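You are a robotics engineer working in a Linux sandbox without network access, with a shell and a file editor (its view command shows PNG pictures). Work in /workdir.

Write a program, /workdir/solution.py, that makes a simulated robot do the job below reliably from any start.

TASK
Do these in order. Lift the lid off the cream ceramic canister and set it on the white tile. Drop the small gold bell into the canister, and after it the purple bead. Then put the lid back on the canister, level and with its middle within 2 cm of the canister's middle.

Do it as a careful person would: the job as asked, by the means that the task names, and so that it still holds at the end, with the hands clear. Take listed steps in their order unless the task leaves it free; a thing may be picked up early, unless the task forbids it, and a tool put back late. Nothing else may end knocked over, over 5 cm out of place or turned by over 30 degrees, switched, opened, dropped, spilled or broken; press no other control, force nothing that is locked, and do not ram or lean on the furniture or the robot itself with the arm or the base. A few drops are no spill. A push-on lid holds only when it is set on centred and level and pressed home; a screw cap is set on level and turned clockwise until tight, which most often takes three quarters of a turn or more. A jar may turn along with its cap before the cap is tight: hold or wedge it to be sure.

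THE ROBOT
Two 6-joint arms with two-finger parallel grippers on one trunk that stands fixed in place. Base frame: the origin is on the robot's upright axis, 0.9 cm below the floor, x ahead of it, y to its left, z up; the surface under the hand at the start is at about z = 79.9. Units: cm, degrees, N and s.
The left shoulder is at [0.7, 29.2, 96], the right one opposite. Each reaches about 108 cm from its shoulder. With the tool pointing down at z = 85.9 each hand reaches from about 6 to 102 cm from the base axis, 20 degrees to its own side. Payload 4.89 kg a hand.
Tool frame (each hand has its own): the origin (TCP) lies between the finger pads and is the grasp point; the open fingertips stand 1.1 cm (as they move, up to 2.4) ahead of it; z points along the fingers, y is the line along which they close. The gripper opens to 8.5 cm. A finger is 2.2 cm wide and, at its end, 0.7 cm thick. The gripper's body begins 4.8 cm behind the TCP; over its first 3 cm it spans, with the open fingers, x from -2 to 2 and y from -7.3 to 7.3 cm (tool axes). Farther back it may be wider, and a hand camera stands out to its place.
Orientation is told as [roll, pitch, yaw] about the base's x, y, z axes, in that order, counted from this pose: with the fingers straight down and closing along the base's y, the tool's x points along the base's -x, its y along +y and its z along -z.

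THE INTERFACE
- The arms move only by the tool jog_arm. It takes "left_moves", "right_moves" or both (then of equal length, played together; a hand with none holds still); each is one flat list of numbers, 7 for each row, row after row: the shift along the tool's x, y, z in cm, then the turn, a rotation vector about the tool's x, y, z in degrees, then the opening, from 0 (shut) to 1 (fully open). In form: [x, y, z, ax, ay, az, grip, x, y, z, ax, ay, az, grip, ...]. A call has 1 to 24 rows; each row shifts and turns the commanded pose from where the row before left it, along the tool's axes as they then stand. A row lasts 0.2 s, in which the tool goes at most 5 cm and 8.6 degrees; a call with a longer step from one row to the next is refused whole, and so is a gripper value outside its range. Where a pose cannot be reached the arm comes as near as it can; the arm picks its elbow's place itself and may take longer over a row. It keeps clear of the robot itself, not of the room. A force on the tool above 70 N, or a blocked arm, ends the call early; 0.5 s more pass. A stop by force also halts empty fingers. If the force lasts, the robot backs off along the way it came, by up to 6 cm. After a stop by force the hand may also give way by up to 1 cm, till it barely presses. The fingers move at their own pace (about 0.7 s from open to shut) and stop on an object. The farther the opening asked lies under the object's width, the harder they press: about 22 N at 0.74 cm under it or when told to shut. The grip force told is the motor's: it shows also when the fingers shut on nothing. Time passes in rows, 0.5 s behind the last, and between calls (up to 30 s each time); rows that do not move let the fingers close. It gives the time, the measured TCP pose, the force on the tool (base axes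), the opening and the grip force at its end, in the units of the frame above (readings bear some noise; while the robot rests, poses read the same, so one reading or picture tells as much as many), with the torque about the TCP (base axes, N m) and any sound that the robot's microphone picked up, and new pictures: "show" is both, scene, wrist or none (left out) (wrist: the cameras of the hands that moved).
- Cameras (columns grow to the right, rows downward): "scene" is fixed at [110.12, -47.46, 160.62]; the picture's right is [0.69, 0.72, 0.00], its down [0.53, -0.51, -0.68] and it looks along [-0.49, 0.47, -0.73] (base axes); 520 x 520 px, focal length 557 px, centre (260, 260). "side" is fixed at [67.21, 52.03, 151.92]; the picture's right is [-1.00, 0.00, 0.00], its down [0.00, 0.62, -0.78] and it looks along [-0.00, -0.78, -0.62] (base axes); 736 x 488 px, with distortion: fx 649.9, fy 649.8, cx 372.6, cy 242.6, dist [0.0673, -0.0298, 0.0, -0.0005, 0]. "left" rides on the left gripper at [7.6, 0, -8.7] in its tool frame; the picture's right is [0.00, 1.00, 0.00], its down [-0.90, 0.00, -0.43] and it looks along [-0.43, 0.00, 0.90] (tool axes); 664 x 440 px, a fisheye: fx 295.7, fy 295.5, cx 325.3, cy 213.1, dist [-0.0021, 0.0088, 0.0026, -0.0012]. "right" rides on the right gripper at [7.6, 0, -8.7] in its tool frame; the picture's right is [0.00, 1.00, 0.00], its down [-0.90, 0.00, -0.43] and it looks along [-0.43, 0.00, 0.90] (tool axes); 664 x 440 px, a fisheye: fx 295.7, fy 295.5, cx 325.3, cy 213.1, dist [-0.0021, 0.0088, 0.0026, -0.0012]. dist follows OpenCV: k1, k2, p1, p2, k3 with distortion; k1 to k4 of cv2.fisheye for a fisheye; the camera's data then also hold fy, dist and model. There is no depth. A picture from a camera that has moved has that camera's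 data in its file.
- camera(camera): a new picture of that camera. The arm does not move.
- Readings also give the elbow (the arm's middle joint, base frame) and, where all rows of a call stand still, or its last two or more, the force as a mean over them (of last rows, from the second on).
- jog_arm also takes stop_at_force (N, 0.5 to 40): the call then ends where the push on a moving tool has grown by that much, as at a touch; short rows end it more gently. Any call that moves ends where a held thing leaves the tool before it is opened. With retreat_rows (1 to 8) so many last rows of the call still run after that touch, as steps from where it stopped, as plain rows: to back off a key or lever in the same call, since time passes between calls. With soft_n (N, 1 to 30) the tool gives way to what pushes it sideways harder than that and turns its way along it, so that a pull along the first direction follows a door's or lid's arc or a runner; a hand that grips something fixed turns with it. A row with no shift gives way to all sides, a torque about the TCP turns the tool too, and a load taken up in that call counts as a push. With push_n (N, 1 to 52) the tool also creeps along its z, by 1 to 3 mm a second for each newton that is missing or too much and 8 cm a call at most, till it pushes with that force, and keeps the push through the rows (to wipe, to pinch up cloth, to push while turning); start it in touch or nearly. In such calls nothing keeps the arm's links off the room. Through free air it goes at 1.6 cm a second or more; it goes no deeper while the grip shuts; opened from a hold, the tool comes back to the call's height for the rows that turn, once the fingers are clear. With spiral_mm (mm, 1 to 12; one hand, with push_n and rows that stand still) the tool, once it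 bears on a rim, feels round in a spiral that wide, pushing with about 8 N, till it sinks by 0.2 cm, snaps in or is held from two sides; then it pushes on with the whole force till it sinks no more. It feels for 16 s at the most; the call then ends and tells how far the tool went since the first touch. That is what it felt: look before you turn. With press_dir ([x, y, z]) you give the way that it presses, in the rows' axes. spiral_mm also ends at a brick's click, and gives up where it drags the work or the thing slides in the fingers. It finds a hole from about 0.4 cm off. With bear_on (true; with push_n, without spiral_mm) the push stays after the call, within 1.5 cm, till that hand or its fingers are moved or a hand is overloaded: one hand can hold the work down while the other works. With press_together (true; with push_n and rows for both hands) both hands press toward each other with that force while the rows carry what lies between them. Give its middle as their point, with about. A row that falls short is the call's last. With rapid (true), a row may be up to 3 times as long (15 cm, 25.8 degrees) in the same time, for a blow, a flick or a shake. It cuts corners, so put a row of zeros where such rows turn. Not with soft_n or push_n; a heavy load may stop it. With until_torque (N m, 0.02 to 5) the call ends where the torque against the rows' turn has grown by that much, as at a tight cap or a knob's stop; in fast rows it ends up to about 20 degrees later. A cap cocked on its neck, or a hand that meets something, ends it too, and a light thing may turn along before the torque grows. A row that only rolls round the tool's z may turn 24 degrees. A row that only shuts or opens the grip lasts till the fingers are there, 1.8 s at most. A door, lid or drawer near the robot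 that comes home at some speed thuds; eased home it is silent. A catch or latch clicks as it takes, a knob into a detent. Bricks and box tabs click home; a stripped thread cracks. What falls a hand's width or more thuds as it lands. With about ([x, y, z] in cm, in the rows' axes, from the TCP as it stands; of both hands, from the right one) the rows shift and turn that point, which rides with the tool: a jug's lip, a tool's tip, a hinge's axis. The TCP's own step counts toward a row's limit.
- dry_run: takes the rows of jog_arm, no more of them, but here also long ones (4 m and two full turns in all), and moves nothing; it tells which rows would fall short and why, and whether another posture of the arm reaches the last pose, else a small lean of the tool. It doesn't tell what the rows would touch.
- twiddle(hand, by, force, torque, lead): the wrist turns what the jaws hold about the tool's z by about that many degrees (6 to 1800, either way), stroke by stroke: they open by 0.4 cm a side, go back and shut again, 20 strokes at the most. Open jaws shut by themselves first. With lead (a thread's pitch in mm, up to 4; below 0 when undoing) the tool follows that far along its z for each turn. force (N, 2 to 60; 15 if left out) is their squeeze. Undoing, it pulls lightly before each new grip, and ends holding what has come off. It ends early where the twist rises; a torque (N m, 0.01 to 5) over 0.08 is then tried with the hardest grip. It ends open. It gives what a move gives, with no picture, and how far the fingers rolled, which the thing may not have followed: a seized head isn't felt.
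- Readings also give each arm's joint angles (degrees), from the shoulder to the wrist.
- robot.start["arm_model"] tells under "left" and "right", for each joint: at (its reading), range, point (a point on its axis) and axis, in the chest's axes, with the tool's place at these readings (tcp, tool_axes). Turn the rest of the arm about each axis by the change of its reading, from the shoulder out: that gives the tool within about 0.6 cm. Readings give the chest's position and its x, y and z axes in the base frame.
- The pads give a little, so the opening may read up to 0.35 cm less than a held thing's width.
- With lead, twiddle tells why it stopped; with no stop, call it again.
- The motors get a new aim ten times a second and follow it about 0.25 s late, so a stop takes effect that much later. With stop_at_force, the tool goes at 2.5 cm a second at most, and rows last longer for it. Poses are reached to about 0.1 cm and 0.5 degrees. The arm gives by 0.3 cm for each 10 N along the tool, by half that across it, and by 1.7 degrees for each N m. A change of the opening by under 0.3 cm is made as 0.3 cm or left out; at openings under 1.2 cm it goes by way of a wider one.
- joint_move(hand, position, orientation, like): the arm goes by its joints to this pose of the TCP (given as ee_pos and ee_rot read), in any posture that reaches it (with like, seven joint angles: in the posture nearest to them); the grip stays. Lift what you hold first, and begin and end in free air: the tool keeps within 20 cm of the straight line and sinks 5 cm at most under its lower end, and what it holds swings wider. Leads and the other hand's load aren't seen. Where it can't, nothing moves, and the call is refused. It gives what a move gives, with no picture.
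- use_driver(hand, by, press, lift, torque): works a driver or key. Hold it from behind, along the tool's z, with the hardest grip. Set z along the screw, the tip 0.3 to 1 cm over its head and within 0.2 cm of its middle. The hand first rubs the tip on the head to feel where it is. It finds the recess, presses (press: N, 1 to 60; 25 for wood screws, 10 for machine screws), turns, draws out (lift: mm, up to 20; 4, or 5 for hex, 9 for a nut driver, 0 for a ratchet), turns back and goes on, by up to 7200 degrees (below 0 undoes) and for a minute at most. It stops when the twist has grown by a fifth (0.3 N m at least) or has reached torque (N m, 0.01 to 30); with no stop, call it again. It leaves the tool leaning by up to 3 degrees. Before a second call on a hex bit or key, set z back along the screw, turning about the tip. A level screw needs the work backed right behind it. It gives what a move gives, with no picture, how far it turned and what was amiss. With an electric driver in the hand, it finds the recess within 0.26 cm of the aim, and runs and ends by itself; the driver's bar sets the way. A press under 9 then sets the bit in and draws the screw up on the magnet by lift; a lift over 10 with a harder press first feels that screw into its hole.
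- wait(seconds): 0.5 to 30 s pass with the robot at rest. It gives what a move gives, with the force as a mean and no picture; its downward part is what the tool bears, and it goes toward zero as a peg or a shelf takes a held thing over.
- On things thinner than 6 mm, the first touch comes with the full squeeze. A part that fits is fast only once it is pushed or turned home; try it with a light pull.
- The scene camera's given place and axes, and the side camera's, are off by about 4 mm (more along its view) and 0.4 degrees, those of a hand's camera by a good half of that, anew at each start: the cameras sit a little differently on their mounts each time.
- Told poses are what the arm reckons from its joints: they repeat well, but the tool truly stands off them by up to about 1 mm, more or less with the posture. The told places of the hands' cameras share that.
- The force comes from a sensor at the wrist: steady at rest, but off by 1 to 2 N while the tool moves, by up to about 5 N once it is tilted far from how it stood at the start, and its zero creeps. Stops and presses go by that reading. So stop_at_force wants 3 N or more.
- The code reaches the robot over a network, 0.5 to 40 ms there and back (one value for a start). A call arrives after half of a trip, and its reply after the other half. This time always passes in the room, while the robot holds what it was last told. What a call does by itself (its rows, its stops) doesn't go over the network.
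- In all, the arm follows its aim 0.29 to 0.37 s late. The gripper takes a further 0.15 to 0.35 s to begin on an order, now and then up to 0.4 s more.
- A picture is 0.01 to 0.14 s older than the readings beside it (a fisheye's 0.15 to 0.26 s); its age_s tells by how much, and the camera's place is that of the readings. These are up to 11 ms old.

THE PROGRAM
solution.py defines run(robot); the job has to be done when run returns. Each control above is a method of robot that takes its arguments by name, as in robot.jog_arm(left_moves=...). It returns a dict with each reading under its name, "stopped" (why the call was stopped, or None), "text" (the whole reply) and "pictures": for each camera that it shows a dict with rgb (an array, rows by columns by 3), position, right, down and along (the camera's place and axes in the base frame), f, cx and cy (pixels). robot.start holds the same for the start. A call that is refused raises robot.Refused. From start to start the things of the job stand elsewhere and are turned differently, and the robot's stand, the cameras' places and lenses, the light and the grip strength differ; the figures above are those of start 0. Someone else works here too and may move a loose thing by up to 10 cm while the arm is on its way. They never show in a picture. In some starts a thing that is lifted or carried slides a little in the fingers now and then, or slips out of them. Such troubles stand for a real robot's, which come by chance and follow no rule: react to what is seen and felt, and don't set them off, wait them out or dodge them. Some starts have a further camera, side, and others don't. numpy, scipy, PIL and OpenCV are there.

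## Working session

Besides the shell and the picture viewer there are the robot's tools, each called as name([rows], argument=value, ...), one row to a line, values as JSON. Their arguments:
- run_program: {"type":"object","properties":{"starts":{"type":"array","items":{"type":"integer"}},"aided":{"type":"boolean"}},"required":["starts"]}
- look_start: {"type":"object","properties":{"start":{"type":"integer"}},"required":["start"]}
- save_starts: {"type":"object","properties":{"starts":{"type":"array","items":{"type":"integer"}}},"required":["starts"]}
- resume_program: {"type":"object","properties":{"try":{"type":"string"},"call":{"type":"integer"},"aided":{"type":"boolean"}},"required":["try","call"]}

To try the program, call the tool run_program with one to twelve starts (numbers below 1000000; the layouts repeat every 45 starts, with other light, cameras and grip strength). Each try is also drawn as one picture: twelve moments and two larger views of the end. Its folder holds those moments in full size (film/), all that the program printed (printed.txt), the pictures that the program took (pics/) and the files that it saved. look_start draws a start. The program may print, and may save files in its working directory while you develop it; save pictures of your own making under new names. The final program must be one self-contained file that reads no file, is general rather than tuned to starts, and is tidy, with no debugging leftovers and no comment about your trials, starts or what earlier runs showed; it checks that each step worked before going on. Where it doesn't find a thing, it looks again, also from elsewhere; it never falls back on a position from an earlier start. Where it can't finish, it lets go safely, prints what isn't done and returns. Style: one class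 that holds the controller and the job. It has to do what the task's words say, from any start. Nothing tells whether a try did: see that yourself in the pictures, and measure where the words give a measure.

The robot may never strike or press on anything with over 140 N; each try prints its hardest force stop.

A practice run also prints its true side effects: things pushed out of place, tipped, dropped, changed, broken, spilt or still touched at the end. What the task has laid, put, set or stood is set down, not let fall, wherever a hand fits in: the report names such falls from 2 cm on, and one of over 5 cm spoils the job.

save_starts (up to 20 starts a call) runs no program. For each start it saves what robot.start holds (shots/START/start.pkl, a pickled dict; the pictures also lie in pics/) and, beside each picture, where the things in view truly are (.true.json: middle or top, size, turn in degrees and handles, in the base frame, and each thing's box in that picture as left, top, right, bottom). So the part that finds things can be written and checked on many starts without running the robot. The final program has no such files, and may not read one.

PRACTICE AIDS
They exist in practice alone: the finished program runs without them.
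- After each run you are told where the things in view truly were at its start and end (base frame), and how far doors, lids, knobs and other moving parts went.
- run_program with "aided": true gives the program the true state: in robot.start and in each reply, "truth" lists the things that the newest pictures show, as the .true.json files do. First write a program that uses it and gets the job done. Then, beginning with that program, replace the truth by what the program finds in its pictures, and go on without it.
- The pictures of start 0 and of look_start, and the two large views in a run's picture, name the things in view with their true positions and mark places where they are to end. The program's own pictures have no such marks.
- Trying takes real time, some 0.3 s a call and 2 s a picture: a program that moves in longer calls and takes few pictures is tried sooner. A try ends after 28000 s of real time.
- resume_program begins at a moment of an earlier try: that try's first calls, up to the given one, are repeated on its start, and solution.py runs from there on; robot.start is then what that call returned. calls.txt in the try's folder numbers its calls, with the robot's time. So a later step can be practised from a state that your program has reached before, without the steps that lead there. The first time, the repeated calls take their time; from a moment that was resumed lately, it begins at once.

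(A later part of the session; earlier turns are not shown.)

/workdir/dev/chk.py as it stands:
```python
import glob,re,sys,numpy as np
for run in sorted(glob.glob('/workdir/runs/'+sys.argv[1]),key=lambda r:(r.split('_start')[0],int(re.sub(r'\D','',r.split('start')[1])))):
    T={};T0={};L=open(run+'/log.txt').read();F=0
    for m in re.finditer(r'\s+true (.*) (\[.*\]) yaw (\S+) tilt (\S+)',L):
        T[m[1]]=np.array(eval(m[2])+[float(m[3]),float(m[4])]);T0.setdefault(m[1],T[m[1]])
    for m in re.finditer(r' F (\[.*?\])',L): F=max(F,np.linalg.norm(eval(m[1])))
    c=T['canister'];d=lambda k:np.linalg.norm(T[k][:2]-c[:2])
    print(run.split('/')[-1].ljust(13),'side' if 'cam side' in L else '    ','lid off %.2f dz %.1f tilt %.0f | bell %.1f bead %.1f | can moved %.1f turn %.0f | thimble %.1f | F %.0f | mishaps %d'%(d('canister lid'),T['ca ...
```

run_program(starts=[144,146,147,148,149,150,151,152,153,154,52,102], aided=true)

```text
start 144: the program ran to its end; ended at 245 s after 154 calls; force stops 0; side effects: none; picture: runs/011_start144/film.png
truly, at the start (base frame, cm): canister lid middle [86.2, 9.3, 89.4], turned 82.0 degrees; fern tile middle [89.5, -31.1, 78.3], turned -159.0 degrees; jingle bell middle [66.1, 20.9, 79.0], turned 106.0 degrees; canister middle [86.2, 9.3, 83.0], turned 82.0 degrees; wooden bead middle [93.1, 19.3, 78.8], turned 117.0 degrees; sewing cabinet lid middle [83.7, -6.7, 77.1], turned to -0.0 degrees (shut 0.0, open 180.0)
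truly, at the end (base frame, cm): canister lid middle [86.2, 9.3, 89.4], turned 79.0 degrees; fern tile middle [89.5, -31.1, 78.3], turned -159.0 degrees; jingle bell middle [88.2, 11.4, 79.0], turned -118.0 degrees; canister middle [86.2, 9.3, 83.0], turned 82.0 degrees; wooden bead middle [84.6, 9.8, 79.2], turned 83.0 degrees; quilting ruler middle [65.3, -47.8, 78.1], turned 180.0 degrees; chalk stick middle [76.0, -41.8, 80.4], turned 150.0 degrees; chalk stick middle [77.8, -42.8, 80.4], turned 150.0 degrees; chalk box middle [77.8, -42.8, 79.6], turned 150.0 degrees; chalk stick middle [79.6, -43.9, 80.4], turned 150.0 degrees
truly, parts that move: sewing cabinet lid turns from 0 (shut) to 180 (open) degrees: -0 at the start, -0 to -0 on the way, -0 at the end
Trying to drop the bell in: the bell is not where it should be.
The job is done.

start 146: the program ran to its end; ended at 203 s after 131 calls; force stops 0; side effects: none; picture: runs/011_start146/film.png
truly, at the start (base frame, cm): canister lid middle [94.5, 13.8, 90.6], turned -45.0 degrees; fern tile middle [89.5, -20.4, 79.5], turned -94.0 degrees; jingle bell middle [101.9, 29.3, 80.2], turned 66.0 degrees; canister middle [94.5, 13.8, 84.2], turned -45.0 degrees; wooden bead middle [100.9, 5.3, 80.0], turned -66.0 degrees; quilting ruler middle [68.6, -38.1, 79.4], turned -175.0 degrees; chalk stick middle [78.8, -31.2, 81.6], turned 155.0 degrees
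truly, at the end (base frame, cm): canister lid middle [94.5, 13.7, 90.6], turned -45.0 degrees; fern tile middle [89.5, -20.4, 79.5], turned -94.0 degrees; canister middle [94.5, 13.8, 84.2], turned -45.0 degrees; wooden bead middle [97.0, 15.4, 80.4], turned -133.0 degrees; quilting ruler middle [68.6, -38.1, 79.4], turned -175.0 degrees; chalk stick middle [78.8, -31.2, 81.6], turned 155.0 degrees; chalk stick middle [80.7, -32.1, 81.6], turned 155.0 degrees; chalk box middle [80.7, -32.1, 80.8], turned 155.0 degrees; chalk stick middle [82.6, -33.0, 81.6], turned 155.0 degrees
truly, parts that move: sewing cabinet lid turns from 0 (shut) to 180 (open) degrees: -0 at the start, -0 to -0 on the way, -0 at the end
The job is done.

start 147: the program ran to its end; ended at 237 s after 160 calls; force stops 0; side effects: none; picture: runs/011_start147/film.png
truly, at the start (base frame, cm): canister lid middle [87.3, 10.1, 90.7], turned -131.0 degrees; fern tile middle [85.8, -7.2, 79.6], turned 59.0 degrees; jingle bell middle [79.3, 19.7, 80.3], turned -139.0 degrees; canister middle [87.3, 10.1, 84.3], turned -131.0 degrees; wooden bead middle [82.4, 21.6, 80.1], turned -177.0 degrees; chalk stick middle [74.8, -35.1, 81.7], turned 154.0 degrees; sewing cabinet lid middle [79.7, 0.5, 78.4], turned to -0.0 degrees (shut 0.0, open 180.0); chalk stick middle [76.7, -36.0, 81.7], turned 154.0 degrees
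truly, at the end (base frame, cm): canister lid middle [87.3, 10.1, 90.7], turned -132.0 degrees; fern tile middle [85.8, -7.2, 79.6], turned 59.0 degrees; jingle bell middle [89.0, 12.4, 80.3], turned -88.0 degrees; canister middle [87.3, 10.1, 84.3], turned -131.0 degrees; wooden bead middle [87.7, 9.9, 80.5], turned -149.0 degrees; quilting ruler middle [64.7, -42.0, 79.5], turned -176.0 degrees; chalk stick middle [74.8, -35.1, 81.7], turned 154.0 degrees; chalk stick middle [76.7, -36.0, 81.7], turned 154.0 degrees; chalk box middle [76.7, -36.0, 80.9], turned 154.0 degrees; chalk stick middle [78.6, -36.9, 81.7], turned 154.0 degrees
truly, parts that move: sewing cabinet lid turns from 0 (shut) to 180 (open) degrees: -0 at the start, -0 to -0 on the way, -0 at the end; fourth walnut drawer slides from 0 (shut) to 281 (open) mm: 0 at the start, 0 to 0 on the way, 0 at the end
Trying to put the lid back on: the lid is not in the fingers.
The job is done.

start 148: the program ran to its end; ended at 209 s after 133 calls; force stops 0; side effects: none; picture: runs/011_start148/film.png
truly, at the start (base frame, cm): canister lid middle [87.3, 4.9, 89.9], turned -174.0 degrees; fern tile middle [86.1, -13.3, 78.8], turned 54.0 degrees; jingle bell middle [84.5, 29.8, 79.5], turned 48.0 degrees; canister middle [87.3, 4.9, 83.5], turned -174.0 degrees; wooden bead middle [93.1, 17.3, 79.3], turned -132.0 degrees
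truly, at the end (base frame, cm): canister lid middle [87.2, 4.9, 89.9], turned -175.0 degrees; fern tile middle [86.1, -13.3, 78.8], turned 54.0 degrees; canister middle [87.3, 4.9, 83.5], turned -174.0 degrees; wooden bead middle [87.2, 7.0, 79.7], turned 87.0 degrees; quilting ruler middle [62.3, -38.8, 78.7], turned -180.0 degrees; chalk stick middle [73.0, -32.8, 80.9], turned 150.0 degrees; chalk stick middle [74.8, -33.8, 80.9], turned 150.0 degrees; chalk box middle [74.8, -33.8, 80.1], turned 150.0 degrees; chalk stick middle [76.6, -34.9, 80.9], turned 150.0 degrees
truly, parts that move: sewing cabinet lid turns from 0 (shut) to 180 (open) degrees: -0 at the start, -0 to -0 on the way, -0 at the end; fourth walnut drawer slides from 0 (shut) to 281 (open) mm: 0 at the start, 0 to 0 on the way, 0 at the end
The job is done.

start 149: the program ran to its end; ended at 254 s after 184 calls; force stops 0; side effects: none; picture: runs/011_start149/film.png
truly, at the start (base frame, cm): canister lid middle [89.6, 10.5, 90.9], turned -87.0 degrees; fern tile middle [87.6, -3.1, 79.8], turned -172.0 degrees; jingle bell middle [95.3, 18.5, 80.4], turned -137.0 degrees; canister middle [89.6, 10.5, 84.5], turned -87.0 degrees; wooden bead middle [102.4, 10.9, 80.3], turned -155.0 degrees
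truly, at the end (base frame, cm): canister lid middle [89.7, 10.7, 90.9], turned -87.0 degrees; fern tile middle [87.6, -3.1, 79.8], turned -172.0 degrees; canister middle [89.7, 10.7, 84.5], turned -86.0 degrees; wooden bead middle [92.2, 12.5, 80.7], turned 10.0 degrees; quilting ruler middle [68.6, -36.7, 79.6], turned -177.0 degrees; chalk stick middle [79.0, -30.1, 81.9], turned 153.0 degrees; chalk stick middle [80.9, -31.0, 81.9], turned 153.0 degrees; chalk box middle [80.9, -31.0, 81.1], turned 153.0 degrees
truly, parts that move: sewing cabinet lid turns from 0 (shut) to 180 (open) degrees: -0 at the start, -0 to -0 on the way, -0 at the end; fourth walnut drawer slides from 0 (shut) to 281 (open) mm: 0 at the start, 0 to 0 on the way, 0 at the end
Trying to drop the bell in: the bell is not where it should be.
The job is done.

start 150: the program ran to its end; ended at 322 s after 225 calls; force stops 0; side effects: none; picture: runs/011_start150/film.png
truly, at the start (base frame, cm): canister lid middle [87.1, 4.5, 90.4], turned 5.0 degrees; fern tile middle [94.0, -10.1, 79.3], turned -174.0 degrees; jingle bell middle [84.3, -5.7, 80.0], turned -153.0 degrees; canister middle [87.1, 4.5, 84.0], turned 5.0 degrees; wooden bead middle [100.7, 3.0, 79.8], turned -145.0 degrees; chalk stick middle [72.6, -38.1, 81.4], turned 149.0 degrees; quilting ruler middle [61.8, -44.1, 79.1], turned 179.0 degrees; chalk stick middle [74.4, -39.2, 81.4], turned 149.0 degrees
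truly, at the end (base frame, cm): canister lid middle [87.2, 4.9, 90.4], turned 4.0 degrees; fern tile middle [94.0, -10.1, 79.3], turned -174.0 degrees; jingle bell middle [85.1, 3.8, 80.0], turned 58.0 degrees; canister middle [87.2, 4.9, 84.0], turned 7.0 degrees; wooden bead middle [87.0, 3.3, 80.2], turned -27.0 degrees; quilting ruler middle [61.8, -44.1, 79.1], turned 179.0 degrees; chalk stick middle [72.6, -38.1, 81.4], turned 149.0 degrees; chalk stick middle [74.4, -39.2, 81.4], turned 149.0 degrees; chalk box middle [74.4, -39.2, 80.6], turned 149.0 degrees; chalk stick middle [76.2, -40.3, 81.4], turned 149.0 degrees
truly, parts that move: sewing cabinet lid turns from 0 (shut) to 180 (open) degrees: -0 at the start, -0 to -0 on the way, -0 at the end
Trying to drop the bead in: the bead is not where it should be.
The job is done.

start 151: the program ran to its end; ended at 331 s after 246 calls; force stops 0; side effects: none; picture: runs/011_start151/film.png
truly, at the start (base frame, cm): canister lid middle [85.6, -5.3, 91.0], turned -56.0 degrees; fern tile middle [86.5, -20.9, 79.9], turned -11.0 degrees; jingle bell middle [85.7, 8.3, 80.6], turned -144.0 degrees; canister middle [85.6, -5.2, 84.6], turned -56.0 degrees; wooden bead middle [94.3, -7.2, 80.4], turned 11.0 degrees; chalk stick middle [72.5, -42.3, 82.0], turned 150.0 degrees; chalk stick middle [74.3, -43.4, 82.0], turned 150.0 degrees; chalk box middle [74.3, -43.4, 81.2], turned 150.0 degrees; chalk stick middle [76.2, -44.4, 82.0], turned 150.0 degrees; quilting ruler middle [61.9, -48.4, 79.7], turned -180.0 degrees; pin jar middle [92.3, -46.8, 93.6], turned -110.0 degrees
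truly, at the end (base frame, cm): canister lid middle [85.6, -5.1, 91.0], turned -55.0 degrees; fern tile middle [86.5, -20.9, 79.9], turned -11.0 degrees; canister middle [85.6, -5.3, 84.6], turned -56.0 degrees; quilting ruler middle [61.9, -48.4, 79.7], turned -180.0 degrees; chalk stick middle [72.5, -42.3, 82.0], turned 150.0 degrees; chalk stick middle [74.3, -43.4, 82.0], turned 150.0 degrees; chalk box middle [74.3, -43.4, 81.2], turned 150.0 degrees; chalk stick middle [76.2, -44.4, 82.0], turned 150.0 degrees
truly, parts that move: sewing cabinet lid turns from 0 (shut) to 180 (open) degrees: -0 at the start, -0 to -0 on the way, -0 at the end; fourth walnut drawer slides from 0 (shut) to 281 (open) mm: 0 at the start, 0 to 0 on the way, 0 at the end
Trying to set the lid on the tile: the lid is not in the fingers.
Trying to set the lid on the tile: the lid is not in the fingers.
Trying to put the lid back on: the lid is not in the fingers.
The job is done.

start 152: the program ran to its end; ended at 291 s after 174 calls; force stops 0; side effects: none; picture: runs/011_start152/film.png
truly, at the start (base frame, cm): canister lid middle [90.7, 8.0, 91.3], turned -66.0 degrees; fern tile middle [96.3, -8.0, 80.2], turned 121.0 degrees; jingle bell middle [101.2, 15.1, 80.9], turned 172.0 degrees; canister middle [90.7, 8.0, 84.9], turned -66.0 degrees; wooden bead middle [97.9, 20.0, 80.7], turned -175.0 degrees
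truly, at the end (base frame, cm): canister lid middle [97.1, 5.7, 91.3], turned -62.0 degrees; fern tile middle [96.3, -8.0, 80.2], turned 121.0 degrees; jingle bell middle [95.9, 5.3, 80.9], turned -129.0 degrees; canister middle [97.1, 5.5, 84.9], turned -65.0 degrees; wooden bead middle [99.7, 4.6, 81.1], turned -68.0 degrees; quilting ruler middle [69.9, -41.5, 80.0], turned -179.0 degrees; chalk stick middle [80.5, -35.2, 82.3], turned 151.0 degrees; chalk stick middle [82.3, -36.2, 82.3], turned 151.0 degrees
truly, parts that move: sewing cabinet lid turns from 0 (shut) to 180 (open) degrees: -0 at the start, -0 to -0 on the way, -0 at the end
The job is done.

start 153: the program ran to its end; ended at 185 s after 129 calls; force stops 0; side effects: none; picture: runs/011_start153/film.png
truly, at the start (base frame, cm): canister lid middle [99.5, 9.1, 91.1], turned -64.0 degrees; fern tile middle [96.1, -7.7, 80.0], turned 21.0 degrees; jingle bell middle [94.1, 29.2, 80.7], turned -112.0 degrees; canister middle [99.5, 9.1, 84.7], turned -64.0 degrees; wooden bead middle [100.0, 25.1, 80.5], turned -54.0 degrees
truly, at the end (base frame, cm): canister lid middle [99.5, 9.1, 91.1], turned -64.0 degrees; fern tile middle [96.1, -7.7, 80.0], turned 21.0 degrees; jingle bell middle [97.5, 8.4, 80.7], turned -86.0 degrees; canister middle [99.5, 9.1, 84.7], turned -64.0 degrees; wooden bead middle [98.9, 11.0, 80.9], turned 179.0 degrees; quilting ruler middle [70.0, -38.2, 79.9], turned -179.0 degrees; chalk stick middle [80.6, -31.9, 82.1], turned 151.0 degrees; chalk stick middle [82.4, -32.9, 82.1], turned 151.0 degrees
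truly, parts that move: sewing cabinet lid turns from 0 (shut) to 180 (open) degrees: -0 at the start, -0 to -0 on the way, -0 at the end
The job is done.

start 154: the program ran to its end; ended at 290 s after 207 calls; force stops 0; side effects: none; picture: runs/011_start154/film.png
truly, at the start (base frame, cm): canister lid middle [80.2, 29.0, 89.9], turned -150.0 degrees; fern tile middle [84.5, -13.3, 78.7], turned -158.0 degrees; jingle bell middle [64.5, 34.0, 79.4], turned 87.0 degrees; canister middle [80.2, 29.0, 83.4], turned -150.0 degrees; wooden bead middle [95.8, 13.0, 79.2], turned -107.0 degrees
truly, at the end (base frame, cm): canister lid middle [80.1, 29.0, 89.9], turned -138.0 degrees; fern tile middle [84.5, -13.3, 78.7], turned -158.0 degrees; canister middle [80.2, 28.9, 83.4], turned -150.0 degrees; quilting ruler middle [64.5, -34.1, 78.6], turned -173.0 degrees; chalk stick middle [74.4, -26.8, 80.8], turned 157.0 degrees; chalk stick middle [76.3, -27.6, 80.8], turned 157.0 degrees; chalk box middle [76.3, -27.6, 80.0], turned 157.0 degrees; chalk stick middle [78.2, -28.4, 80.8], turned 157.0 degrees
truly, parts that move: sewing cabinet lid turns from 0 (shut) to 180 (open) degrees: -0 at the start, -0 to -0 on the way, -0 at the end; fourth walnut drawer slides from 0 (shut) to 281 (open) mm: 0 at the start, 0 to 0 on the way, 0 at the end
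Trying to drop the bead in: the bead is not where it should be.
Trying to put the lid back on: the lid is not in the fingers.
Trying to put the lid back on: the lid has not sunk into the rim.
The job is done.

start 52: the program ran to its end; ended at 219 s after 161 calls; force stops 0; side effects: none; picture: runs/011_start52/film.png
truly, at the start (base frame, cm): canister lid middle [97.6, 10.0, 89.6], turned -85.0 degrees; fern tile middle [94.8, -3.9, 78.5], turned 16.0 degrees; jingle bell middle [83.8, 8.3, 79.2], turned -80.0 degrees; canister middle [97.6, 10.0, 83.2], turned -85.0 degrees; wooden bead middle [83.2, 20.9, 79.0], turned -130.0 degrees
truly, at the end (base frame, cm): canister lid middle [97.5, 10.0, 89.6], turned -83.0 degrees; fern tile middle [94.8, -3.9, 78.5], turned 16.0 degrees; canister middle [97.6, 10.0, 83.2], turned -85.0 degrees; quilting ruler middle [67.7, -38.7, 78.4], turned -176.0 degrees; chalk stick middle [77.9, -31.9, 80.6], turned 154.0 degrees; chalk stick middle [79.8, -32.8, 80.6], turned 154.0 degrees; chalk box middle [79.8, -32.8, 79.8], turned 154.0 degrees; chalk stick middle [81.7, -33.7, 80.6], turned 154.0 degrees
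truly, parts that move: sewing cabinet lid turns from 0 (shut) to 180 (open) degrees: -0 at the start, -0 to -0 on the way, -0 at the end
Trying to put the lid back on: the lid has not sunk into the rim.
The job is done.

start 102: the program ran to its end; ended at 268 s after 185 calls; force stops 0; side effects: none; picture: runs/011_start102/film.png
truly, at the start (base frame, cm): canister lid middle [87.3, 10.1, 90.2], turned -131.0 degrees; fern tile middle [85.8, -7.2, 79.1], turned 59.0 degrees; jingle bell middle [79.3, 19.7, 79.8], turned -139.0 degrees; canister middle [87.3, 10.1, 83.8], turned -131.0 degrees; wooden bead middle [82.4, 21.6, 79.6], turned -177.0 degrees; chalk stick middle [74.8, -35.1, 81.2], turned 154.0 degrees
truly, at the end (base frame, cm): canister lid middle [87.3, 10.2, 90.2], turned -131.0 degrees; fern tile middle [85.8, -7.2, 79.1], turned 59.0 degrees; canister middle [87.3, 10.1, 83.8], turned -131.0 degrees; quilting ruler middle [64.7, -42.0, 79.0], turned -176.0 degrees; chalk stick middle [74.8, -35.1, 81.2], turned 154.0 degrees; chalk stick middle [76.7, -36.0, 81.2], turned 154.0 degrees; chalk box middle [76.7, -36.0, 80.4], turned 154.0 degrees; chalk stick middle [78.6, -36.9, 81.2], turned 154.0 degrees
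truly, parts that move: sewing cabinet lid turns from 0 (shut) to 180 (open) degrees: -0 at the start, -0 to -0 on the way, -0 at the end; fourth walnut drawer slides from 0 (shut) to 281 (open) mm: 0 at the start, 0 to 0 on the way, 0 at the end
Trying to set the lid on the tile: the lid is not in the fingers.
Trying to put the lid back on: the lid is not in the fingers.
The job is done.
```

```bash
cd /workdir; python3 dev/chk.py '011*'; grep -v "spot\|fit_circle" runs/011_start152/log.txt | cut -c1-130 | grep -B6 -A3 "true canister \[9[6-9]" | head -30; python3 dev/st2.py '011*' 'none'; grep -v "spot\|fit_circle\|plan_lid" runs/011_start52/log.txt | cut -c1-130 | grep -B32 "not sunk" | head -28; ls runs/011_start151; grep -m3 -n "" runs/011_start151/calls.txt | cut -c1-250
```

```text
011_start52   side lid off 0.10 dz 6.4 tilt 0 | bell 2.0 bead 2.7 | can moved 0.0 turn 0 | thimble 0.0 | F 2 | mishaps 1
011_start102  side lid off 0.10 dz 6.4 tilt 0 | bell 2.5 bead 2.9 | can moved 0.0 turn 0 | thimble 0.0 | F 3 | mishaps 2
011_start144  side lid off 0.00 dz 6.4 tilt 0 | bell 2.9 bead 1.7 | can moved 0.0 turn 0 | thimble 0.0 | F 2 | mishaps 1
011_start146  side lid off 0.10 dz 6.4 tilt 0 | bell 2.8 bead 3.0 | can moved 0.0 turn 0 | thimble 0.0 | F 4 | mishaps 0
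011_start147  side lid off 0.00 dz 6.4 tilt 0 | bell 2.9 bead 0.4 | can moved 0.0 turn 0 | thimble 0.0 | F 2 | mishaps 1
011_start148  side lid off 0.10 dz 6.4 tilt 0 | bell 0.5 bead 2.1 | can moved 0.0 turn 0 | thimble 0.0 | F 2 | mishaps 0
011_start149  side lid off 0.00 dz 6.4 tilt 0 | bell 2.9 bead 3.1 | can moved 0.2 turn 1 | thimble 0.0 | F 3 | mishaps 1
011_start150  side lid off 0.00 dz 6.4 tilt 0 | bell 2.4 bead 1.6 | can moved 0.4 turn 2 | thimble 0.0 | F 3 | mishaps 1
011_start151  side lid off 0.20 dz 6.4 tilt 0 | bell 2.6 bead 2.8 | can moved 0.1 turn 0 | thimble 0.0 | F 2 | mishaps 3
011_start152  side lid off 0.20 dz 6.4 tilt 0 | bell 1.2 bead 2.8 | can moved 6.9 turn 1 | thimble 0.0 | F 4 | mishaps 0
011_start153  side lid off 0.00 dz 6.4 tilt 0 | bell 2.1 bead 2.0 | can moved 0.0 turn 0 | thimble 0.0 | F 3 | mishaps 0
011_start154  side lid off 0.10 dz 6.5 tilt 0 | bell 1.7 bead 3.1 | can moved 0.0 turn 0 | thimble 0.0 | F 2 | mishaps 3
    37 cam side
* search ['canister'] 89.93576688180401 at [90.75  8.  ] ERR [0.05 0.  ]
* search ['bell'] 80.88576688180402 at [101.25  14.75] ERR [ 0.05 -0.35]
    38 . 66.2 r [49.99, -34.11, 112.94] [0.0, 0.2, -155.5] F [0.6, 0.4, -0.2] w 8.48 
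    39 . 69.7 l [97.92, 16.34, 95.02] [-0.2, 22.1, 154.2] F [-0.3, -0.5, 0.4] w 8.51 
    41 cam left
        true canister [97.1, 5.4, 84.9] yaw -65.0 tilt 0
* see ['bell'] 0.5000000000002913 at [101.25  15.25] ERR [0.05 0.15]
* see ['canister'] 6.939797589536261 at [97.19  5.4 ] ERR [0.09 0.  ]
* see_trinkets [] None [[101.3, 15.3], [98.0, 20.1], [103.2, 18.4]]
--
    136 . 233.2 l [98.71, 9.5, 94.9] [-0.3, 22.3, 152.0] F [-0.2, -0.9, 0.6] w 1.88 
* move_canister [] None 
    137 . 234.8 l [98.72, 9.5, 94.91] [-0.3, 22.3, 152.0] F [0.1, -0.9, 1.1] w 8.51 
    138 . 235.8 l [94.03, 7.36, 94.97] [0.1, 22.5, 148.2] F [-0.6, -0.4, 1.0] w 8.51 
    140 cam left
        true jingle bell [95.9, 5.3, 80.9] yaw -129.0 tilt 90
        true canister [97.1, 5.5, 84.9] yaw -65.0 tilt 0
        true wooden bead [99.7, 4.6, 81.1] yaw -68.0 tilt 73
* see ['canister'] 0.2501944921059077 at [97.19  5.65] ERR [0.09 0.15]
* plan_lid [] ('right', (32.58751091947245), (37.5)) 
011_start102 lid [] OUT | lid [(-0.0, 0)]  | bell [(0.1, 5), (0.1, 5)]  | bead [(0.2, 13), (0.2, 13)]  | lid [] OUT | lid [(0.0, 0), (0.0, 0)] 
011_start144 lid [(0.0, 3)]  | bell [(0.0, 5), (-0.0, 5)]  | bead [(0.1, 6), (0.2, 6)]  | lid [(-0.1, 0), (-0.0, 1)] 
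011_start147 lid [(0.0, 4)]  | bell [(0.0, 5), (-0.0, 5)]  | bead [(-0.0, 6), (0.0, 6)]  | lid [] OUT | lid [(-0.0, 0), (0.0, 0)] 
011_start149 lid [(-0.0, 0)]  | bell [(-0.2, 25), (-0.2, 25)]  | bead [(-0.0, 5), (-0.0, 5)]  | lid [(-0.1, 0), (0.0, 0)] 
011_start151 lid [] OUT | lid [] OUT | lid [(0.0, 1)]  | bell [(-0.0, 7), (-0.1, 7)]  | bead [(0.1, 7), (0.1, 7)]  | lid [] OUT | lid [(-0.0, 0), (-0.0, 1)] 
011_start152 lid [(0.0, 1)]  | bell [(0.0, 3), (0.0, 3)]  | bead [(0.3, 21), (0.4, 21)]  | lid [(0.0, 0), (-0.1, 0)] 
011_start153 lid [(0.1, 0)]  | bell [(0.1, 10), (0.1, 10)]  | bead [(0.2, 10), (0.2, 10)]  | lid [(-0.0, 1), (0.0, 0)] 
011_start154 lid [(-0.0, 0)]  | bell [(0.1, 4), (0.1, 4)]  | bead [(0.7, 9), (0.7, 9)]  | lid [] OUT | lid [(0.0, 8), (0.1, 11)]  | lid [(-0.1, 0), (-0.1, 0)] 
57
* see ['lid'] 0.049019841307297154 at [94.7  -3.94] ERR [0.   0.06]
    103 . 139.2 l [94.32, -3.61, 87.47] [0.1, 29.8, 142.9] F [0.1, 0.0, 1.5] w 8.51 
    105 cam left
* see ['lid'] 0.009186323815705884 at [94.7  -3.93] ERR [0.   0.07]
    106 . 141.8 l [94.2, -3.62, 86.52] [0.1, 30.3, 142.3] F [-0.4, -0.1, 0.9] w 4.21 
    107 . 143.7 l [94.31, -3.56, 84.01] [-0.2, 29.8, 142.7] F [0.2, 0.4, 1.8] w 4.21 
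    108 . 147.2 l [94.33, -3.61, 82.99] [-0.1, 29.8, 142.7] F [-0.4, -0.2, 2.2] w 4.21 stopped in row 15 (left hand): TOUCH; the c
* touch_down ['left'] -0.030000000000001137 tableERR -0.06
    109 . 148.1 l [94.3, -3.59, 83.52] [0.1, 30.3, 142.9] F [-0.4, -0.6, 0.1] w 4.21 
    110 . 149.6 l [94.3, -3.58, 83.52] [0.1, 30.3, 142.8] F [-0.7, -0.6, 0.1] w 2.05 
    111 . 150.9 l [94.32, -3.58, 84.96] [0.2, 30.2, 142.9] F [-0.5, 0.7, -0.5] w 2.05 
    112 . 152.8 l [94.22, -3.66, 96.64] [-0.1, 29.9, 142.2] F [0.5, -0.2, -0.5] w 2.05 
    113 . 155.6 l [89.52, 16.09, 96.61] [-0.1, 30.1, 142.7] F [-0.3, -0.4, 0.1] w 2.05 
    115 cam left
        true canister lid [90.0, 15.7, 93.8] yaw -83.0 tilt 3
* look_with_lid ['left'] [ 0.53 -0.17 -3.59] 
* see ['canister'] 0.06971089748582196 at [97.67 10.02] ERR [0.07 0.02]
    116 . 158.4 l [97.28, 10.34, 96.63] [-0.1, 30.0, 142.7] F [-0.7, 0.2, 0.0] w 2.05 
    117 . 159.8 l [97.3, 10.35, 94.97] [-0.1, 30.1, 142.7] F [-0.4, -0.4, 0.4] w 2.05 
    119 cam left
        true canister lid [97.7, 10.0, 92.1] yaw -83.0 tilt 3
* look_with_lid ['left'] [ 0.53 -0.18 -3.57] 
* check_rim_hidden [] None 
    120 . 162.2 l [97.11, 10.25, 93.74] [-0.1, 30.1, 142.7] F [-0.2, 0.1, 0.7] w 2.05 
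    121 . 165.9 l [97.1, 10.29, 92.7] [0.3, 29.9, 142.6] F [-0.4, 0.3, 1.8] w 2.05 stopped in row 16 (left hand): TOUCH; the comma
* touch_down ['left'] 0.08048076654779379 tableERR -0.06
    122 . 167.2 l [97.1, 10.29, 92.7] [0.3, 29.9, 142.6] F [0.0, 0.2, 0.7] w 2.71 
    123 . 168.5 l [97.1, 10.29, 92.7] [0.3, 29.9, 142.6] F [-0.2, 0.3, 0.7] w 3.52 
calls.txt
film
film.png
log.txt
pics
printed.txt
solution.py
1:1 5.0 s jog_arm
2:2 9.6 s jog_arm
3:3 10.6 s wait
```

```bash
cd /workdir; cp dev/job.py solution.py; cp dev/job.py dev/job_v4.py; python3 -c "import solution"; grep -n "truth\|open(\|import " solution.py; wc -l solution.py
```

```text
8:from contextlib import suppress
9:from itertools import product
11:import cv2
12:import numpy as np
13:from scipy import ndimage, signal
14:from scipy.optimize import least_squares
15:from scipy.spatial.transform import Rotation
1159 solution.py
```

run_program(starts=[20,21,22,23,24,25,26,27,28,29,30,31])

```text
start 20: the program ran to its end; ended at 211 s after 149 calls; force stops 0; side effects: none; picture: runs/012_start20/film.png
truly, at the start (base frame, cm): canister lid middle [90.2, 4.4, 90.6], turned -176.0 degrees; fern tile middle [94.8, -11.3, 79.5], turned -76.0 degrees; jingle bell middle [87.1, 15.8, 80.2], turned 114.0 degrees; canister middle [90.2, 4.4, 84.2], turned -176.0 degrees; wooden bead middle [68.7, 29.2, 80.0], turned -117.0 degrees
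truly, at the end (base frame, cm): canister lid middle [90.1, 4.4, 90.6], turned -177.0 degrees; fern tile middle [94.8, -11.3, 79.5], turned -76.0 degrees; jingle bell middle [91.0, 6.6, 80.2], turned -8.0 degrees; canister middle [90.2, 4.4, 84.2], turned -176.0 degrees; wooden bead middle [92.7, 5.3, 80.4], turned 16.0 degrees; quilting ruler middle [68.0, -39.9, 79.3], turned -174.0 degrees; chalk stick middle [78.0, -32.7, 81.6], turned 156.0 degrees; chalk stick middle [79.9, -33.5, 81.6], turned 156.0 degrees; chalk box middle [79.9, -33.5, 80.8], turned 156.0 degrees; chalk stick middle [81.8, -34.4, 81.6], turned 156.0 degrees
truly, parts that move: sewing cabinet lid turns from 0 (shut) to 180 (open) degrees: -0 at the start, -0 to -0 on the way, -0 at the end
Trying to drop the bell in: the bell is not where it should be.
The job is done.

start 21: the program ran to its end; ended at 219 s after 161 calls; force stops 0; side effects: none; picture: runs/012_start21/film.png
truly, at the start (base frame, cm): canister lid middle [83.4, 15.2, 90.2], turned -124.0 degrees; fern tile middle [94.1, -0.8, 79.1], turned 150.0 degrees; jingle bell middle [65.6, 33.1, 79.8], turned -45.0 degrees; canister middle [83.4, 15.2, 83.8], turned -124.0 degrees; wooden bead middle [93.7, 17.9, 79.6], turned 88.0 degrees
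truly, at the end (base frame, cm): canister lid middle [83.4, 15.3, 90.2], turned -125.0 degrees; fern tile middle [94.1, -0.8, 79.1], turned 150.0 degrees; canister middle [83.4, 15.2, 83.8], turned -124.0 degrees; wooden bead middle [81.5, 13.1, 80.0], turned 144.0 degrees; quilting ruler middle [66.8, -35.7, 79.0], turned -173.0 degrees; chalk stick middle [76.7, -28.5, 81.2], turned 157.0 degrees; chalk stick middle [78.6, -29.3, 81.2], turned 157.0 degrees; chalk box middle [78.6, -29.3, 80.4], turned 157.0 degrees; chalk stick middle [80.5, -30.2, 81.2], turned 157.0 degrees
truly, parts that move: sewing cabinet lid turns from 0 (shut) to 180 (open) degrees: -0 at the start, -0 to -0 on the way, -0 at the end
Trying to drop the bell in: the bell is not in the fingers.
The job is done.

start 22: the program ran to its end; ended at 179 s after 129 calls; force stops 0; side effects: none; picture: runs/012_start22/film.png
truly, at the start (base frame, cm): canister lid middle [91.5, 11.0, 90.0], turned -142.0 degrees; fern tile middle [84.6, -10.9, 78.9], turned -91.0 degrees; jingle bell middle [82.7, 0.8, 79.6], turned 166.0 degrees; canister middle [91.5, 11.0, 83.6], turned -142.0 degrees; wooden bead middle [75.8, 22.8, 79.4], turned 36.0 degrees; chalk stick middle [74.5, -32.5, 81.0], turned 155.0 degrees; quilting ruler middle [64.4, -39.5, 78.8], turned -175.0 degrees; chalk stick middle [76.4, -33.3, 81.0], turned 155.0 degrees; chalk box middle [76.4, -33.3, 80.2], turned 155.0 degrees; chalk stick middle [78.3, -34.2, 81.0], turned 155.0 degrees
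truly, at the end (base frame, cm): canister lid middle [91.5, 11.0, 90.0], turned -140.0 degrees; fern tile middle [84.6, -10.9, 78.9], turned -91.0 degrees; canister middle [91.5, 11.0, 83.6], turned -142.0 degrees; wooden bead middle [89.6, 9.0, 79.8], turned 80.0 degrees; quilting ruler middle [64.4, -39.5, 78.8], turned -175.0 degrees; chalk stick middle [74.5, -32.5, 81.0], turned 155.0 degrees; chalk stick middle [76.4, -33.3, 81.0], turned 155.0 degrees; chalk box middle [76.4, -33.3, 80.2], turned 155.0 degrees; chalk stick middle [78.3, -34.2, 81.0], turned 155.0 degrees
truly, parts that move: sewing cabinet lid turns from 0 (shut) to 180 (open) degrees: -0 at the start, -0 to -0 on the way, -0 at the end; fourth walnut drawer slides from 0 (shut) to 281 (open) mm: 0 at the start, 0 to 0 on the way, 0 at the end
The job is done.

start 23: the program ran to its end; ended at 251 s after 170 calls; force stops 0; side effects: none; picture: runs/012_start23/film.png
truly, at the start (base frame, cm): canister lid middle [85.0, 0.9, 90.4], turned -94.0 degrees; fern tile middle [89.9, -22.5, 79.3], turned -69.0 degrees; jingle bell middle [78.2, 12.7, 79.9], turned -83.0 degrees; canister middle [85.0, 0.9, 84.0], turned -94.0 degrees; wooden bead middle [91.8, 2.6, 79.8], turned 1.0 degrees; chalk stick middle [67.8, -42.7, 81.4], turned 146.0 degrees; chalk stick middle [69.6, -43.8, 81.4], turned 146.0 degrees; chalk box middle [69.6, -43.8, 80.6], turned 146.0 degrees; chalk stick middle [71.3, -45.0, 81.4], turned 146.0 degrees; quilting ruler middle [56.8, -48.0, 79.1], turned 176.0 degrees; pin jar middle [87.3, -48.5, 93.0], turned -113.0 degrees
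truly, at the end (base frame, cm): canister lid middle [85.0, 1.0, 90.4], turned -96.0 degrees; fern tile middle [89.9, -22.5, 79.3], turned -69.0 degrees; jingle bell middle [85.3, 1.3, 80.0], turned -128.0 degrees; canister middle [85.1, 1.0, 84.0], turned -95.0 degrees; wooden bead middle [87.2, -0.1, 80.1], turned -131.0 degrees; quilting ruler middle [56.8, -48.0, 79.1], turned 176.0 degrees; chalk stick middle [67.8, -42.7, 81.4], turned 146.0 degrees; chalk stick middle [69.6, -43.8, 81.4], turned 146.0 degrees; chalk box middle [69.6, -43.8, 80.6], turned 146.0 degrees; chalk stick middle [71.3, -45.0, 81.4], turned 146.0 degrees; pin jar middle [87.3, -48.5, 93.0], turned -113.0 degrees
truly, parts that move: sewing cabinet lid turns from 0 (shut) to 180 (open) degrees: -0 at the start, -0 to -0 on the way, -0 at the end
The job is done.

start 24: the program ran to its end; ended at 184 s after 129 calls; force stops 0; side effects: none; picture: runs/012_start24/film.png
truly, at the start (base frame, cm): canister lid middle [100.7, 2.6, 91.0], turned 95.0 degrees; fern tile middle [90.1, -18.8, 79.8], turned 16.0 degrees; jingle bell middle [101.4, 27.2, 80.5], turned -99.0 degrees; canister middle [100.7, 2.6, 84.5], turned 95.0 degrees; wooden bead middle [92.9, 24.6, 80.3], turned 178.0 degrees; quilting ruler middle [68.8, -41.1, 79.7], turned -178.0 degrees
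truly, at the end (base frame, cm): canister lid middle [103.1, 10.5, 91.0], turned 94.0 degrees; fern tile middle [90.1, -18.8, 79.8], turned 16.0 degrees; canister middle [103.1, 10.4, 84.5], turned 95.0 degrees; wooden bead middle [101.9, 8.1, 80.7], turned -58.0 degrees; quilting ruler middle [68.8, -41.1, 79.7], turned -178.0 degrees; chalk stick middle [79.3, -34.7, 81.9], turned 152.0 degrees; chalk stick middle [81.2, -35.7, 81.9], turned 152.0 degrees; chalk box middle [81.2, -35.7, 81.1], turned 152.0 degrees
truly, parts that move: sewing cabinet lid turns from 0 (shut) to 180 (open) degrees: -0 at the start, -0 to -0 on the way, -0 at the end; fourth walnut drawer slides from 0 (shut) to 281 (open) mm: 0 at the start, 0 to 0 on the way, 0 at the end
The job is done.

start 25: the program ran to its end; ended at 299 s after 233 calls; force stops 0; side effects: canister lid was dropped, not set down; picture: runs/012_start25/film.png
truly, at the start (base frame, cm): canister lid middle [93.7, -6.3, 89.8], turned 40.0 degrees; fern tile middle [90.1, -26.4, 78.7], turned 22.0 degrees; jingle bell middle [103.1, 22.0, 79.4], turned 38.0 degrees; canister middle [93.7, -6.3, 83.4], turned 40.0 degrees; wooden bead middle [103.9, -4.0, 79.2], turned -83.0 degrees
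truly, at the end (base frame, cm): canister lid middle [86.4, -22.8, 80.8], turned -82.0 degrees; fern tile middle [90.1, -26.4, 78.7], turned 22.0 degrees; jingle bell middle [103.1, 22.0, 79.4], turned 38.0 degrees; canister middle [93.7, -6.3, 83.4], turned 40.0 degrees; wooden bead middle [103.9, -4.0, 79.2], turned -83.0 degrees; quilting ruler middle [66.5, -42.1, 78.5], turned 178.0 degrees; chalk stick middle [77.4, -36.5, 80.8], turned 148.0 degrees; chalk stick middle [79.2, -37.6, 80.8], turned 148.0 degrees; chalk box middle [79.2, -37.6, 80.0], turned 148.0 degrees; chalk stick middle [81.0, -38.7, 80.8], turned 148.0 degrees
truly, parts that move: sewing cabinet lid turns from 0 (shut) to 180 (open) degrees: -0 at the start, -0 to -0 on the way, -0 at the end; fourth walnut drawer slides from 0 (shut) to 281 (open) mm: 0 at the start, 0 to 0 on the way, 0 at the end
Trying to set the lid on the tile: the lid is not in the fingers.
Trying to set the lid on the tile: the lid is never where it seemed to be.
Trying to set the lid on the tile: the lid is never where it seemed to be.
Trying to set the lid on the tile: the lid is never where it seemed to be.
Trying to set the lid on the tile: the lid is never where it seemed to be.
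Trying to set the lid on the tile: the lid is never where it seemed to be.
Not done: set the lid on the tile; drop the bell in; drop the bead in; put the lid back on.

start 26: the program ran to its end; ended at 243 s after 168 calls; force stops 0; side effects: none; picture: runs/012_start26/film.png
truly, at the start (base frame, cm): canister lid middle [93.3, -10.8, 90.1], turned 155.0 degrees; fern tile middle [95.3, -25.1, 79.0], turned -5.0 degrees; jingle bell middle [96.4, 10.6, 79.7], turned 55.0 degrees; canister middle [93.3, -10.8, 83.7], turned 155.0 degrees; wooden bead middle [82.9, -10.5, 79.5], turned -92.0 degrees; chalk stick middle [73.4, -46.8, 81.1], turned 147.0 degrees
truly, at the end (base frame, cm): canister lid middle [93.4, -10.8, 90.1], turned 165.0 degrees; fern tile middle [95.3, -25.1, 79.0], turned -5.0 degrees; jingle bell middle [92.1, -11.9, 80.1], turned 72.0 degrees; canister middle [93.3, -10.8, 83.7], turned 155.0 degrees; wooden bead middle [96.1, -12.0, 79.9], turned -115.0 degrees; quilting ruler middle [62.4, -52.2, 78.8], turned 177.0 degrees; chalk stick middle [73.4, -46.8, 81.1], turned 147.0 degrees; chalk stick middle [75.2, -47.9, 81.1], turned 147.0 degrees; chalk box middle [75.2, -47.9, 80.3], turned 147.0 degrees; chalk stick middle [76.9, -49.1, 81.1], turned 147.0 degrees
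truly, parts that move: sewing cabinet lid turns from 0 (shut) to 180 (open) degrees: -0 at the start, -0 to -0 on the way, -0 at the end; fourth walnut drawer slides from 0 (shut) to 281 (open) mm: 0 at the start, 0 to 0 on the way, 0 at the end
Trying to put the lid back on: the lid is not in the fingers.
The job is done.

start 27: the program ran to its end; ended at 188 s after 131 calls; force stops 0; side effects: none; picture: runs/012_start27/film.png
truly, at the start (base frame, cm): canister lid middle [81.9, 0.2, 91.1], turned 55.0 degrees; fern tile middle [81.1, -29.4, 80.0], turned 98.0 degrees; jingle bell middle [75.2, 18.1, 80.7], turned 121.0 degrees; canister middle [81.9, 0.2, 84.7], turned 55.0 degrees; wooden bead middle [71.4, 19.1, 80.5], turned -60.0 degrees; chalk stick middle [70.2, -43.1, 82.1], turned 149.0 degrees; sewing cabinet lid middle [78.2, -8.1, 78.8], turned to -0.0 degrees (shut 0.0, open 180.0); chalk stick middle [72.0, -44.2, 82.1], turned 149.0 degrees; chalk box middle [72.0, -44.2, 81.3], turned 149.0 degrees; quilting ruler middle [59.4, -49.1, 79.8], turned 179.0 degrees; chalk stick middle [73.8, -45.3, 82.1], turned 149.0 degrees
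truly, at the end (base frame, cm): canister lid middle [81.9, 0.2, 91.1], turned 55.0 degrees; fern tile middle [81.1, -29.4, 80.0], turned 98.0 degrees; jingle bell middle [82.9, -2.5, 80.7], turned -75.0 degrees; canister middle [81.9, 0.2, 84.7], turned 55.0 degrees; wooden bead middle [84.2, 2.0, 80.9], turned 56.0 degrees; quilting ruler middle [59.4, -49.1, 79.8], turned 179.0 degrees; chalk stick middle [70.2, -43.1, 82.1], turned 149.0 degrees; chalk stick middle [72.0, -44.2, 82.1], turned 149.0 degrees; chalk box middle [72.0, -44.2, 81.3], turned 149.0 degrees; chalk stick middle [73.8, -45.3, 82.1], turned 149.0 degrees
truly, parts that move: sewing cabinet lid turns from 0 (shut) to 180 (open) degrees: -0 at the start, -0 to -0 on the way, -0 at the end
The job is done.

start 28: the program ran to its end; ended at 253 s after 172 calls; force stops 0; side effects: none; picture: runs/012_start28/film.png
truly, at the start (base frame, cm): canister lid middle [90.1, 4.5, 90.3], turned 148.0 degrees; fern tile middle [85.6, -28.3, 79.1], turned -64.0 degrees; jingle bell middle [98.3, 0.1, 79.8], turned -25.0 degrees; canister middle [90.1, 4.5, 83.8], turned 148.0 degrees; wooden bead middle [88.6, 15.6, 79.6], turned 163.0 degrees
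truly, at the end (base frame, cm): canister lid middle [90.2, 4.7, 90.3], turned 147.0 degrees; fern tile middle [85.6, -28.3, 79.1], turned -64.0 degrees; jingle bell middle [91.5, 3.2, 79.9], turned 100.0 degrees; canister middle [90.2, 4.7, 83.8], turned 147.0 degrees; wooden bead middle [89.9, 4.5, 80.0], turned -179.0 degrees; quilting ruler middle [61.4, -46.7, 79.0], turned 174.0 degrees; chalk stick middle [72.7, -41.9, 81.2], turned 144.0 degrees; chalk stick middle [74.4, -43.2, 81.2], turned 144.0 degrees; chalk box middle [74.4, -43.2, 80.4], turned 144.0 degrees; chalk stick middle [76.1, -44.4, 81.2], turned 144.0 degrees
truly, parts that move: sewing cabinet lid turns from 0 (shut) to 180 (open) degrees: -0 at the start, -0 to -0 on the way, -0 at the end
The job is done.

start 29: the program ran to its end; ended at 220 s after 136 calls; force stops 0; side effects: none; picture: runs/012_start29/film.png
truly, at the start (base frame, cm): canister lid middle [94.3, 3.0, 90.5], turned -76.0 degrees; fern tile middle [89.6, -14.8, 79.4], turned 82.0 degrees; jingle bell middle [95.6, 25.1, 80.1], turned 98.0 degrees; canister middle [94.3, 3.0, 84.1], turned -76.0 degrees; wooden bead middle [96.9, 15.3, 79.9], turned 12.0 degrees
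truly, at the end (base frame, cm): canister lid middle [94.3, 3.1, 90.5], turned -76.0 degrees; fern tile middle [89.6, -14.8, 79.4], turned 82.0 degrees; jingle bell middle [92.6, 0.2, 80.1], turned -131.0 degrees; canister middle [94.3, 3.0, 84.1], turned -76.0 degrees; wooden bead middle [92.9, 4.7, 80.3], turned -75.0 degrees; quilting ruler middle [66.8, -42.0, 79.2], turned -179.0 degrees; chalk stick middle [77.4, -35.8, 81.5], turned 151.0 degrees; chalk stick middle [79.2, -36.8, 81.5], turned 151.0 degrees; chalk box middle [79.2, -36.8, 80.7], turned 151.0 degrees; chalk stick middle [81.1, -37.8, 81.5], turned 151.0 degrees
truly, parts that move: sewing cabinet lid turns from 0 (shut) to 180 (open) degrees: -0 at the start, -0 to -0 on the way, -0 at the end
The job is done.

start 30: the program ran to its end; ended at 200 s after 148 calls; force stops 0; side effects: none; picture: runs/012_start30/film.png
truly, at the start (base frame, cm): canister lid middle [91.9, -4.6, 89.8], turned 100.0 degrees; fern tile middle [92.0, -18.8, 78.7], turned 0.0 degrees; jingle bell middle [78.2, 17.0, 79.4], turned -30.0 degrees; canister middle [91.9, -4.6, 83.4], turned 100.0 degrees; wooden bead middle [83.6, 2.2, 79.2], turned 28.0 degrees; chalk stick middle [70.5, -37.8, 80.8], turned 150.0 degrees; chalk stick middle [72.3, -38.8, 80.8], turned 150.0 degrees; chalk stick middle [74.2, -39.8, 80.8], turned 150.0 degrees; chalk box middle [72.3, -38.8, 80.0], turned 150.0 degrees; quilting ruler middle [59.9, -43.9, 78.5], turned -180.0 degrees; pin jar middle [90.3, -42.2, 92.4], turned -109.0 degrees; ribbon spool middle [78.4, -48.8, 79.5], turned 94.0 degrees; pin jar middle [96.3, -42.2, 92.4], turned 11.0 degrees; marker middle [89.4, -50.3, 86.0],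 turned 70.0 degrees; wooden caddy middle [92.9, -45.2, 85.9], turned -180.0 degrees
truly, at the end (base frame, cm): canister lid middle [91.9, -4.6, 89.8], turned 101.0 degrees; fern tile middle [92.0, -18.8, 78.7], turned 1.0 degrees; jingle bell middle [93.5, -7.0, 79.4], turned 16.0 degrees; canister middle [91.9, -4.6, 83.4], turned 100.0 degrees; wooden bead middle [90.2, -2.3, 79.6], turned 92.0 degrees; quilting ruler middle [59.9, -43.9, 78.5], turned -180.0 degrees; chalk stick middle [70.5, -37.8, 80.8], turned 150.0 degrees; chalk stick middle [72.3, -38.8, 80.8], turned 150.0 degrees; chalk box middle [72.3, -38.8, 80.0], turned 150.0 degrees; chalk stick middle [74.2, -39.8, 80.8], turned 150.0 degrees
truly, parts that move: sewing cabinet lid turns from 0 (shut) to 180 (open) degrees: -0 at the start, -0 to -0 on the way, -0 at the end
Trying to drop the bell in: the bell is not where it should be.
The job is done.

start 31: the program ran to its end; ended at 252 s after 155 calls; force stops 0; side effects: none; picture: runs/012_start31/film.png
truly, at the start (base frame, cm): canister lid middle [83.6, -3.8, 89.7], turned 1.0 degrees; fern tile middle [92.9, -17.7, 78.5], turned -93.0 degrees; jingle bell middle [90.3, 14.4, 79.2], turned 136.0 degrees; canister middle [83.6, -3.8, 83.2], turned 1.0 degrees; wooden bead middle [87.1, 10.7, 79.0], turned 168.0 degrees; chalk stick middle [68.2, -39.9, 80.6], turned 145.0 degrees; quilting ruler middle [57.0, -44.9, 78.4], turned 175.0 degrees; chalk stick middle [69.9, -41.1, 80.6], turned 145.0 degrees; chalk box middle [69.9, -41.1, 79.8], turned 145.0 degrees; chalk stick middle [71.6, -42.3, 80.6], turned 145.0 degrees
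truly, at the end (base frame, cm): canister lid middle [83.5, -3.8, 89.7], turned 0.0 degrees; fern tile middle [92.9, -17.7, 78.5], turned -93.0 degrees; jingle bell middle [84.6, -6.3, 79.3], turned 35.0 degrees; canister middle [83.6, -3.8, 83.2], turned 1.0 degrees; wooden bead middle [84.8, -4.2, 79.4], turned 166.0 degrees; quilting ruler middle [57.0, -44.9, 78.4], turned 175.0 degrees; chalk stick middle [68.2, -39.9, 80.6], turned 145.0 degrees; chalk stick middle [69.9, -41.1, 80.6], turned 145.0 degrees; chalk box middle [69.9, -41.1, 79.8], turned 145.0 degrees; chalk stick middle [71.6, -42.3, 80.6], turned 145.0 degrees; pin jar middle [87.5, -46.2, 92.3], turned -115.0 degrees; ribbon spool middle [75.0, -51.6, 79.4], turned 88.0 degrees
truly, parts that move: sewing cabinet lid turns from 0 (shut) to 180 (open) degrees: -0 at the start, -0 to -0 on the way, -0 at the end
Trying to drop the bell in: the bell is not where it should be.
The job is done.
```

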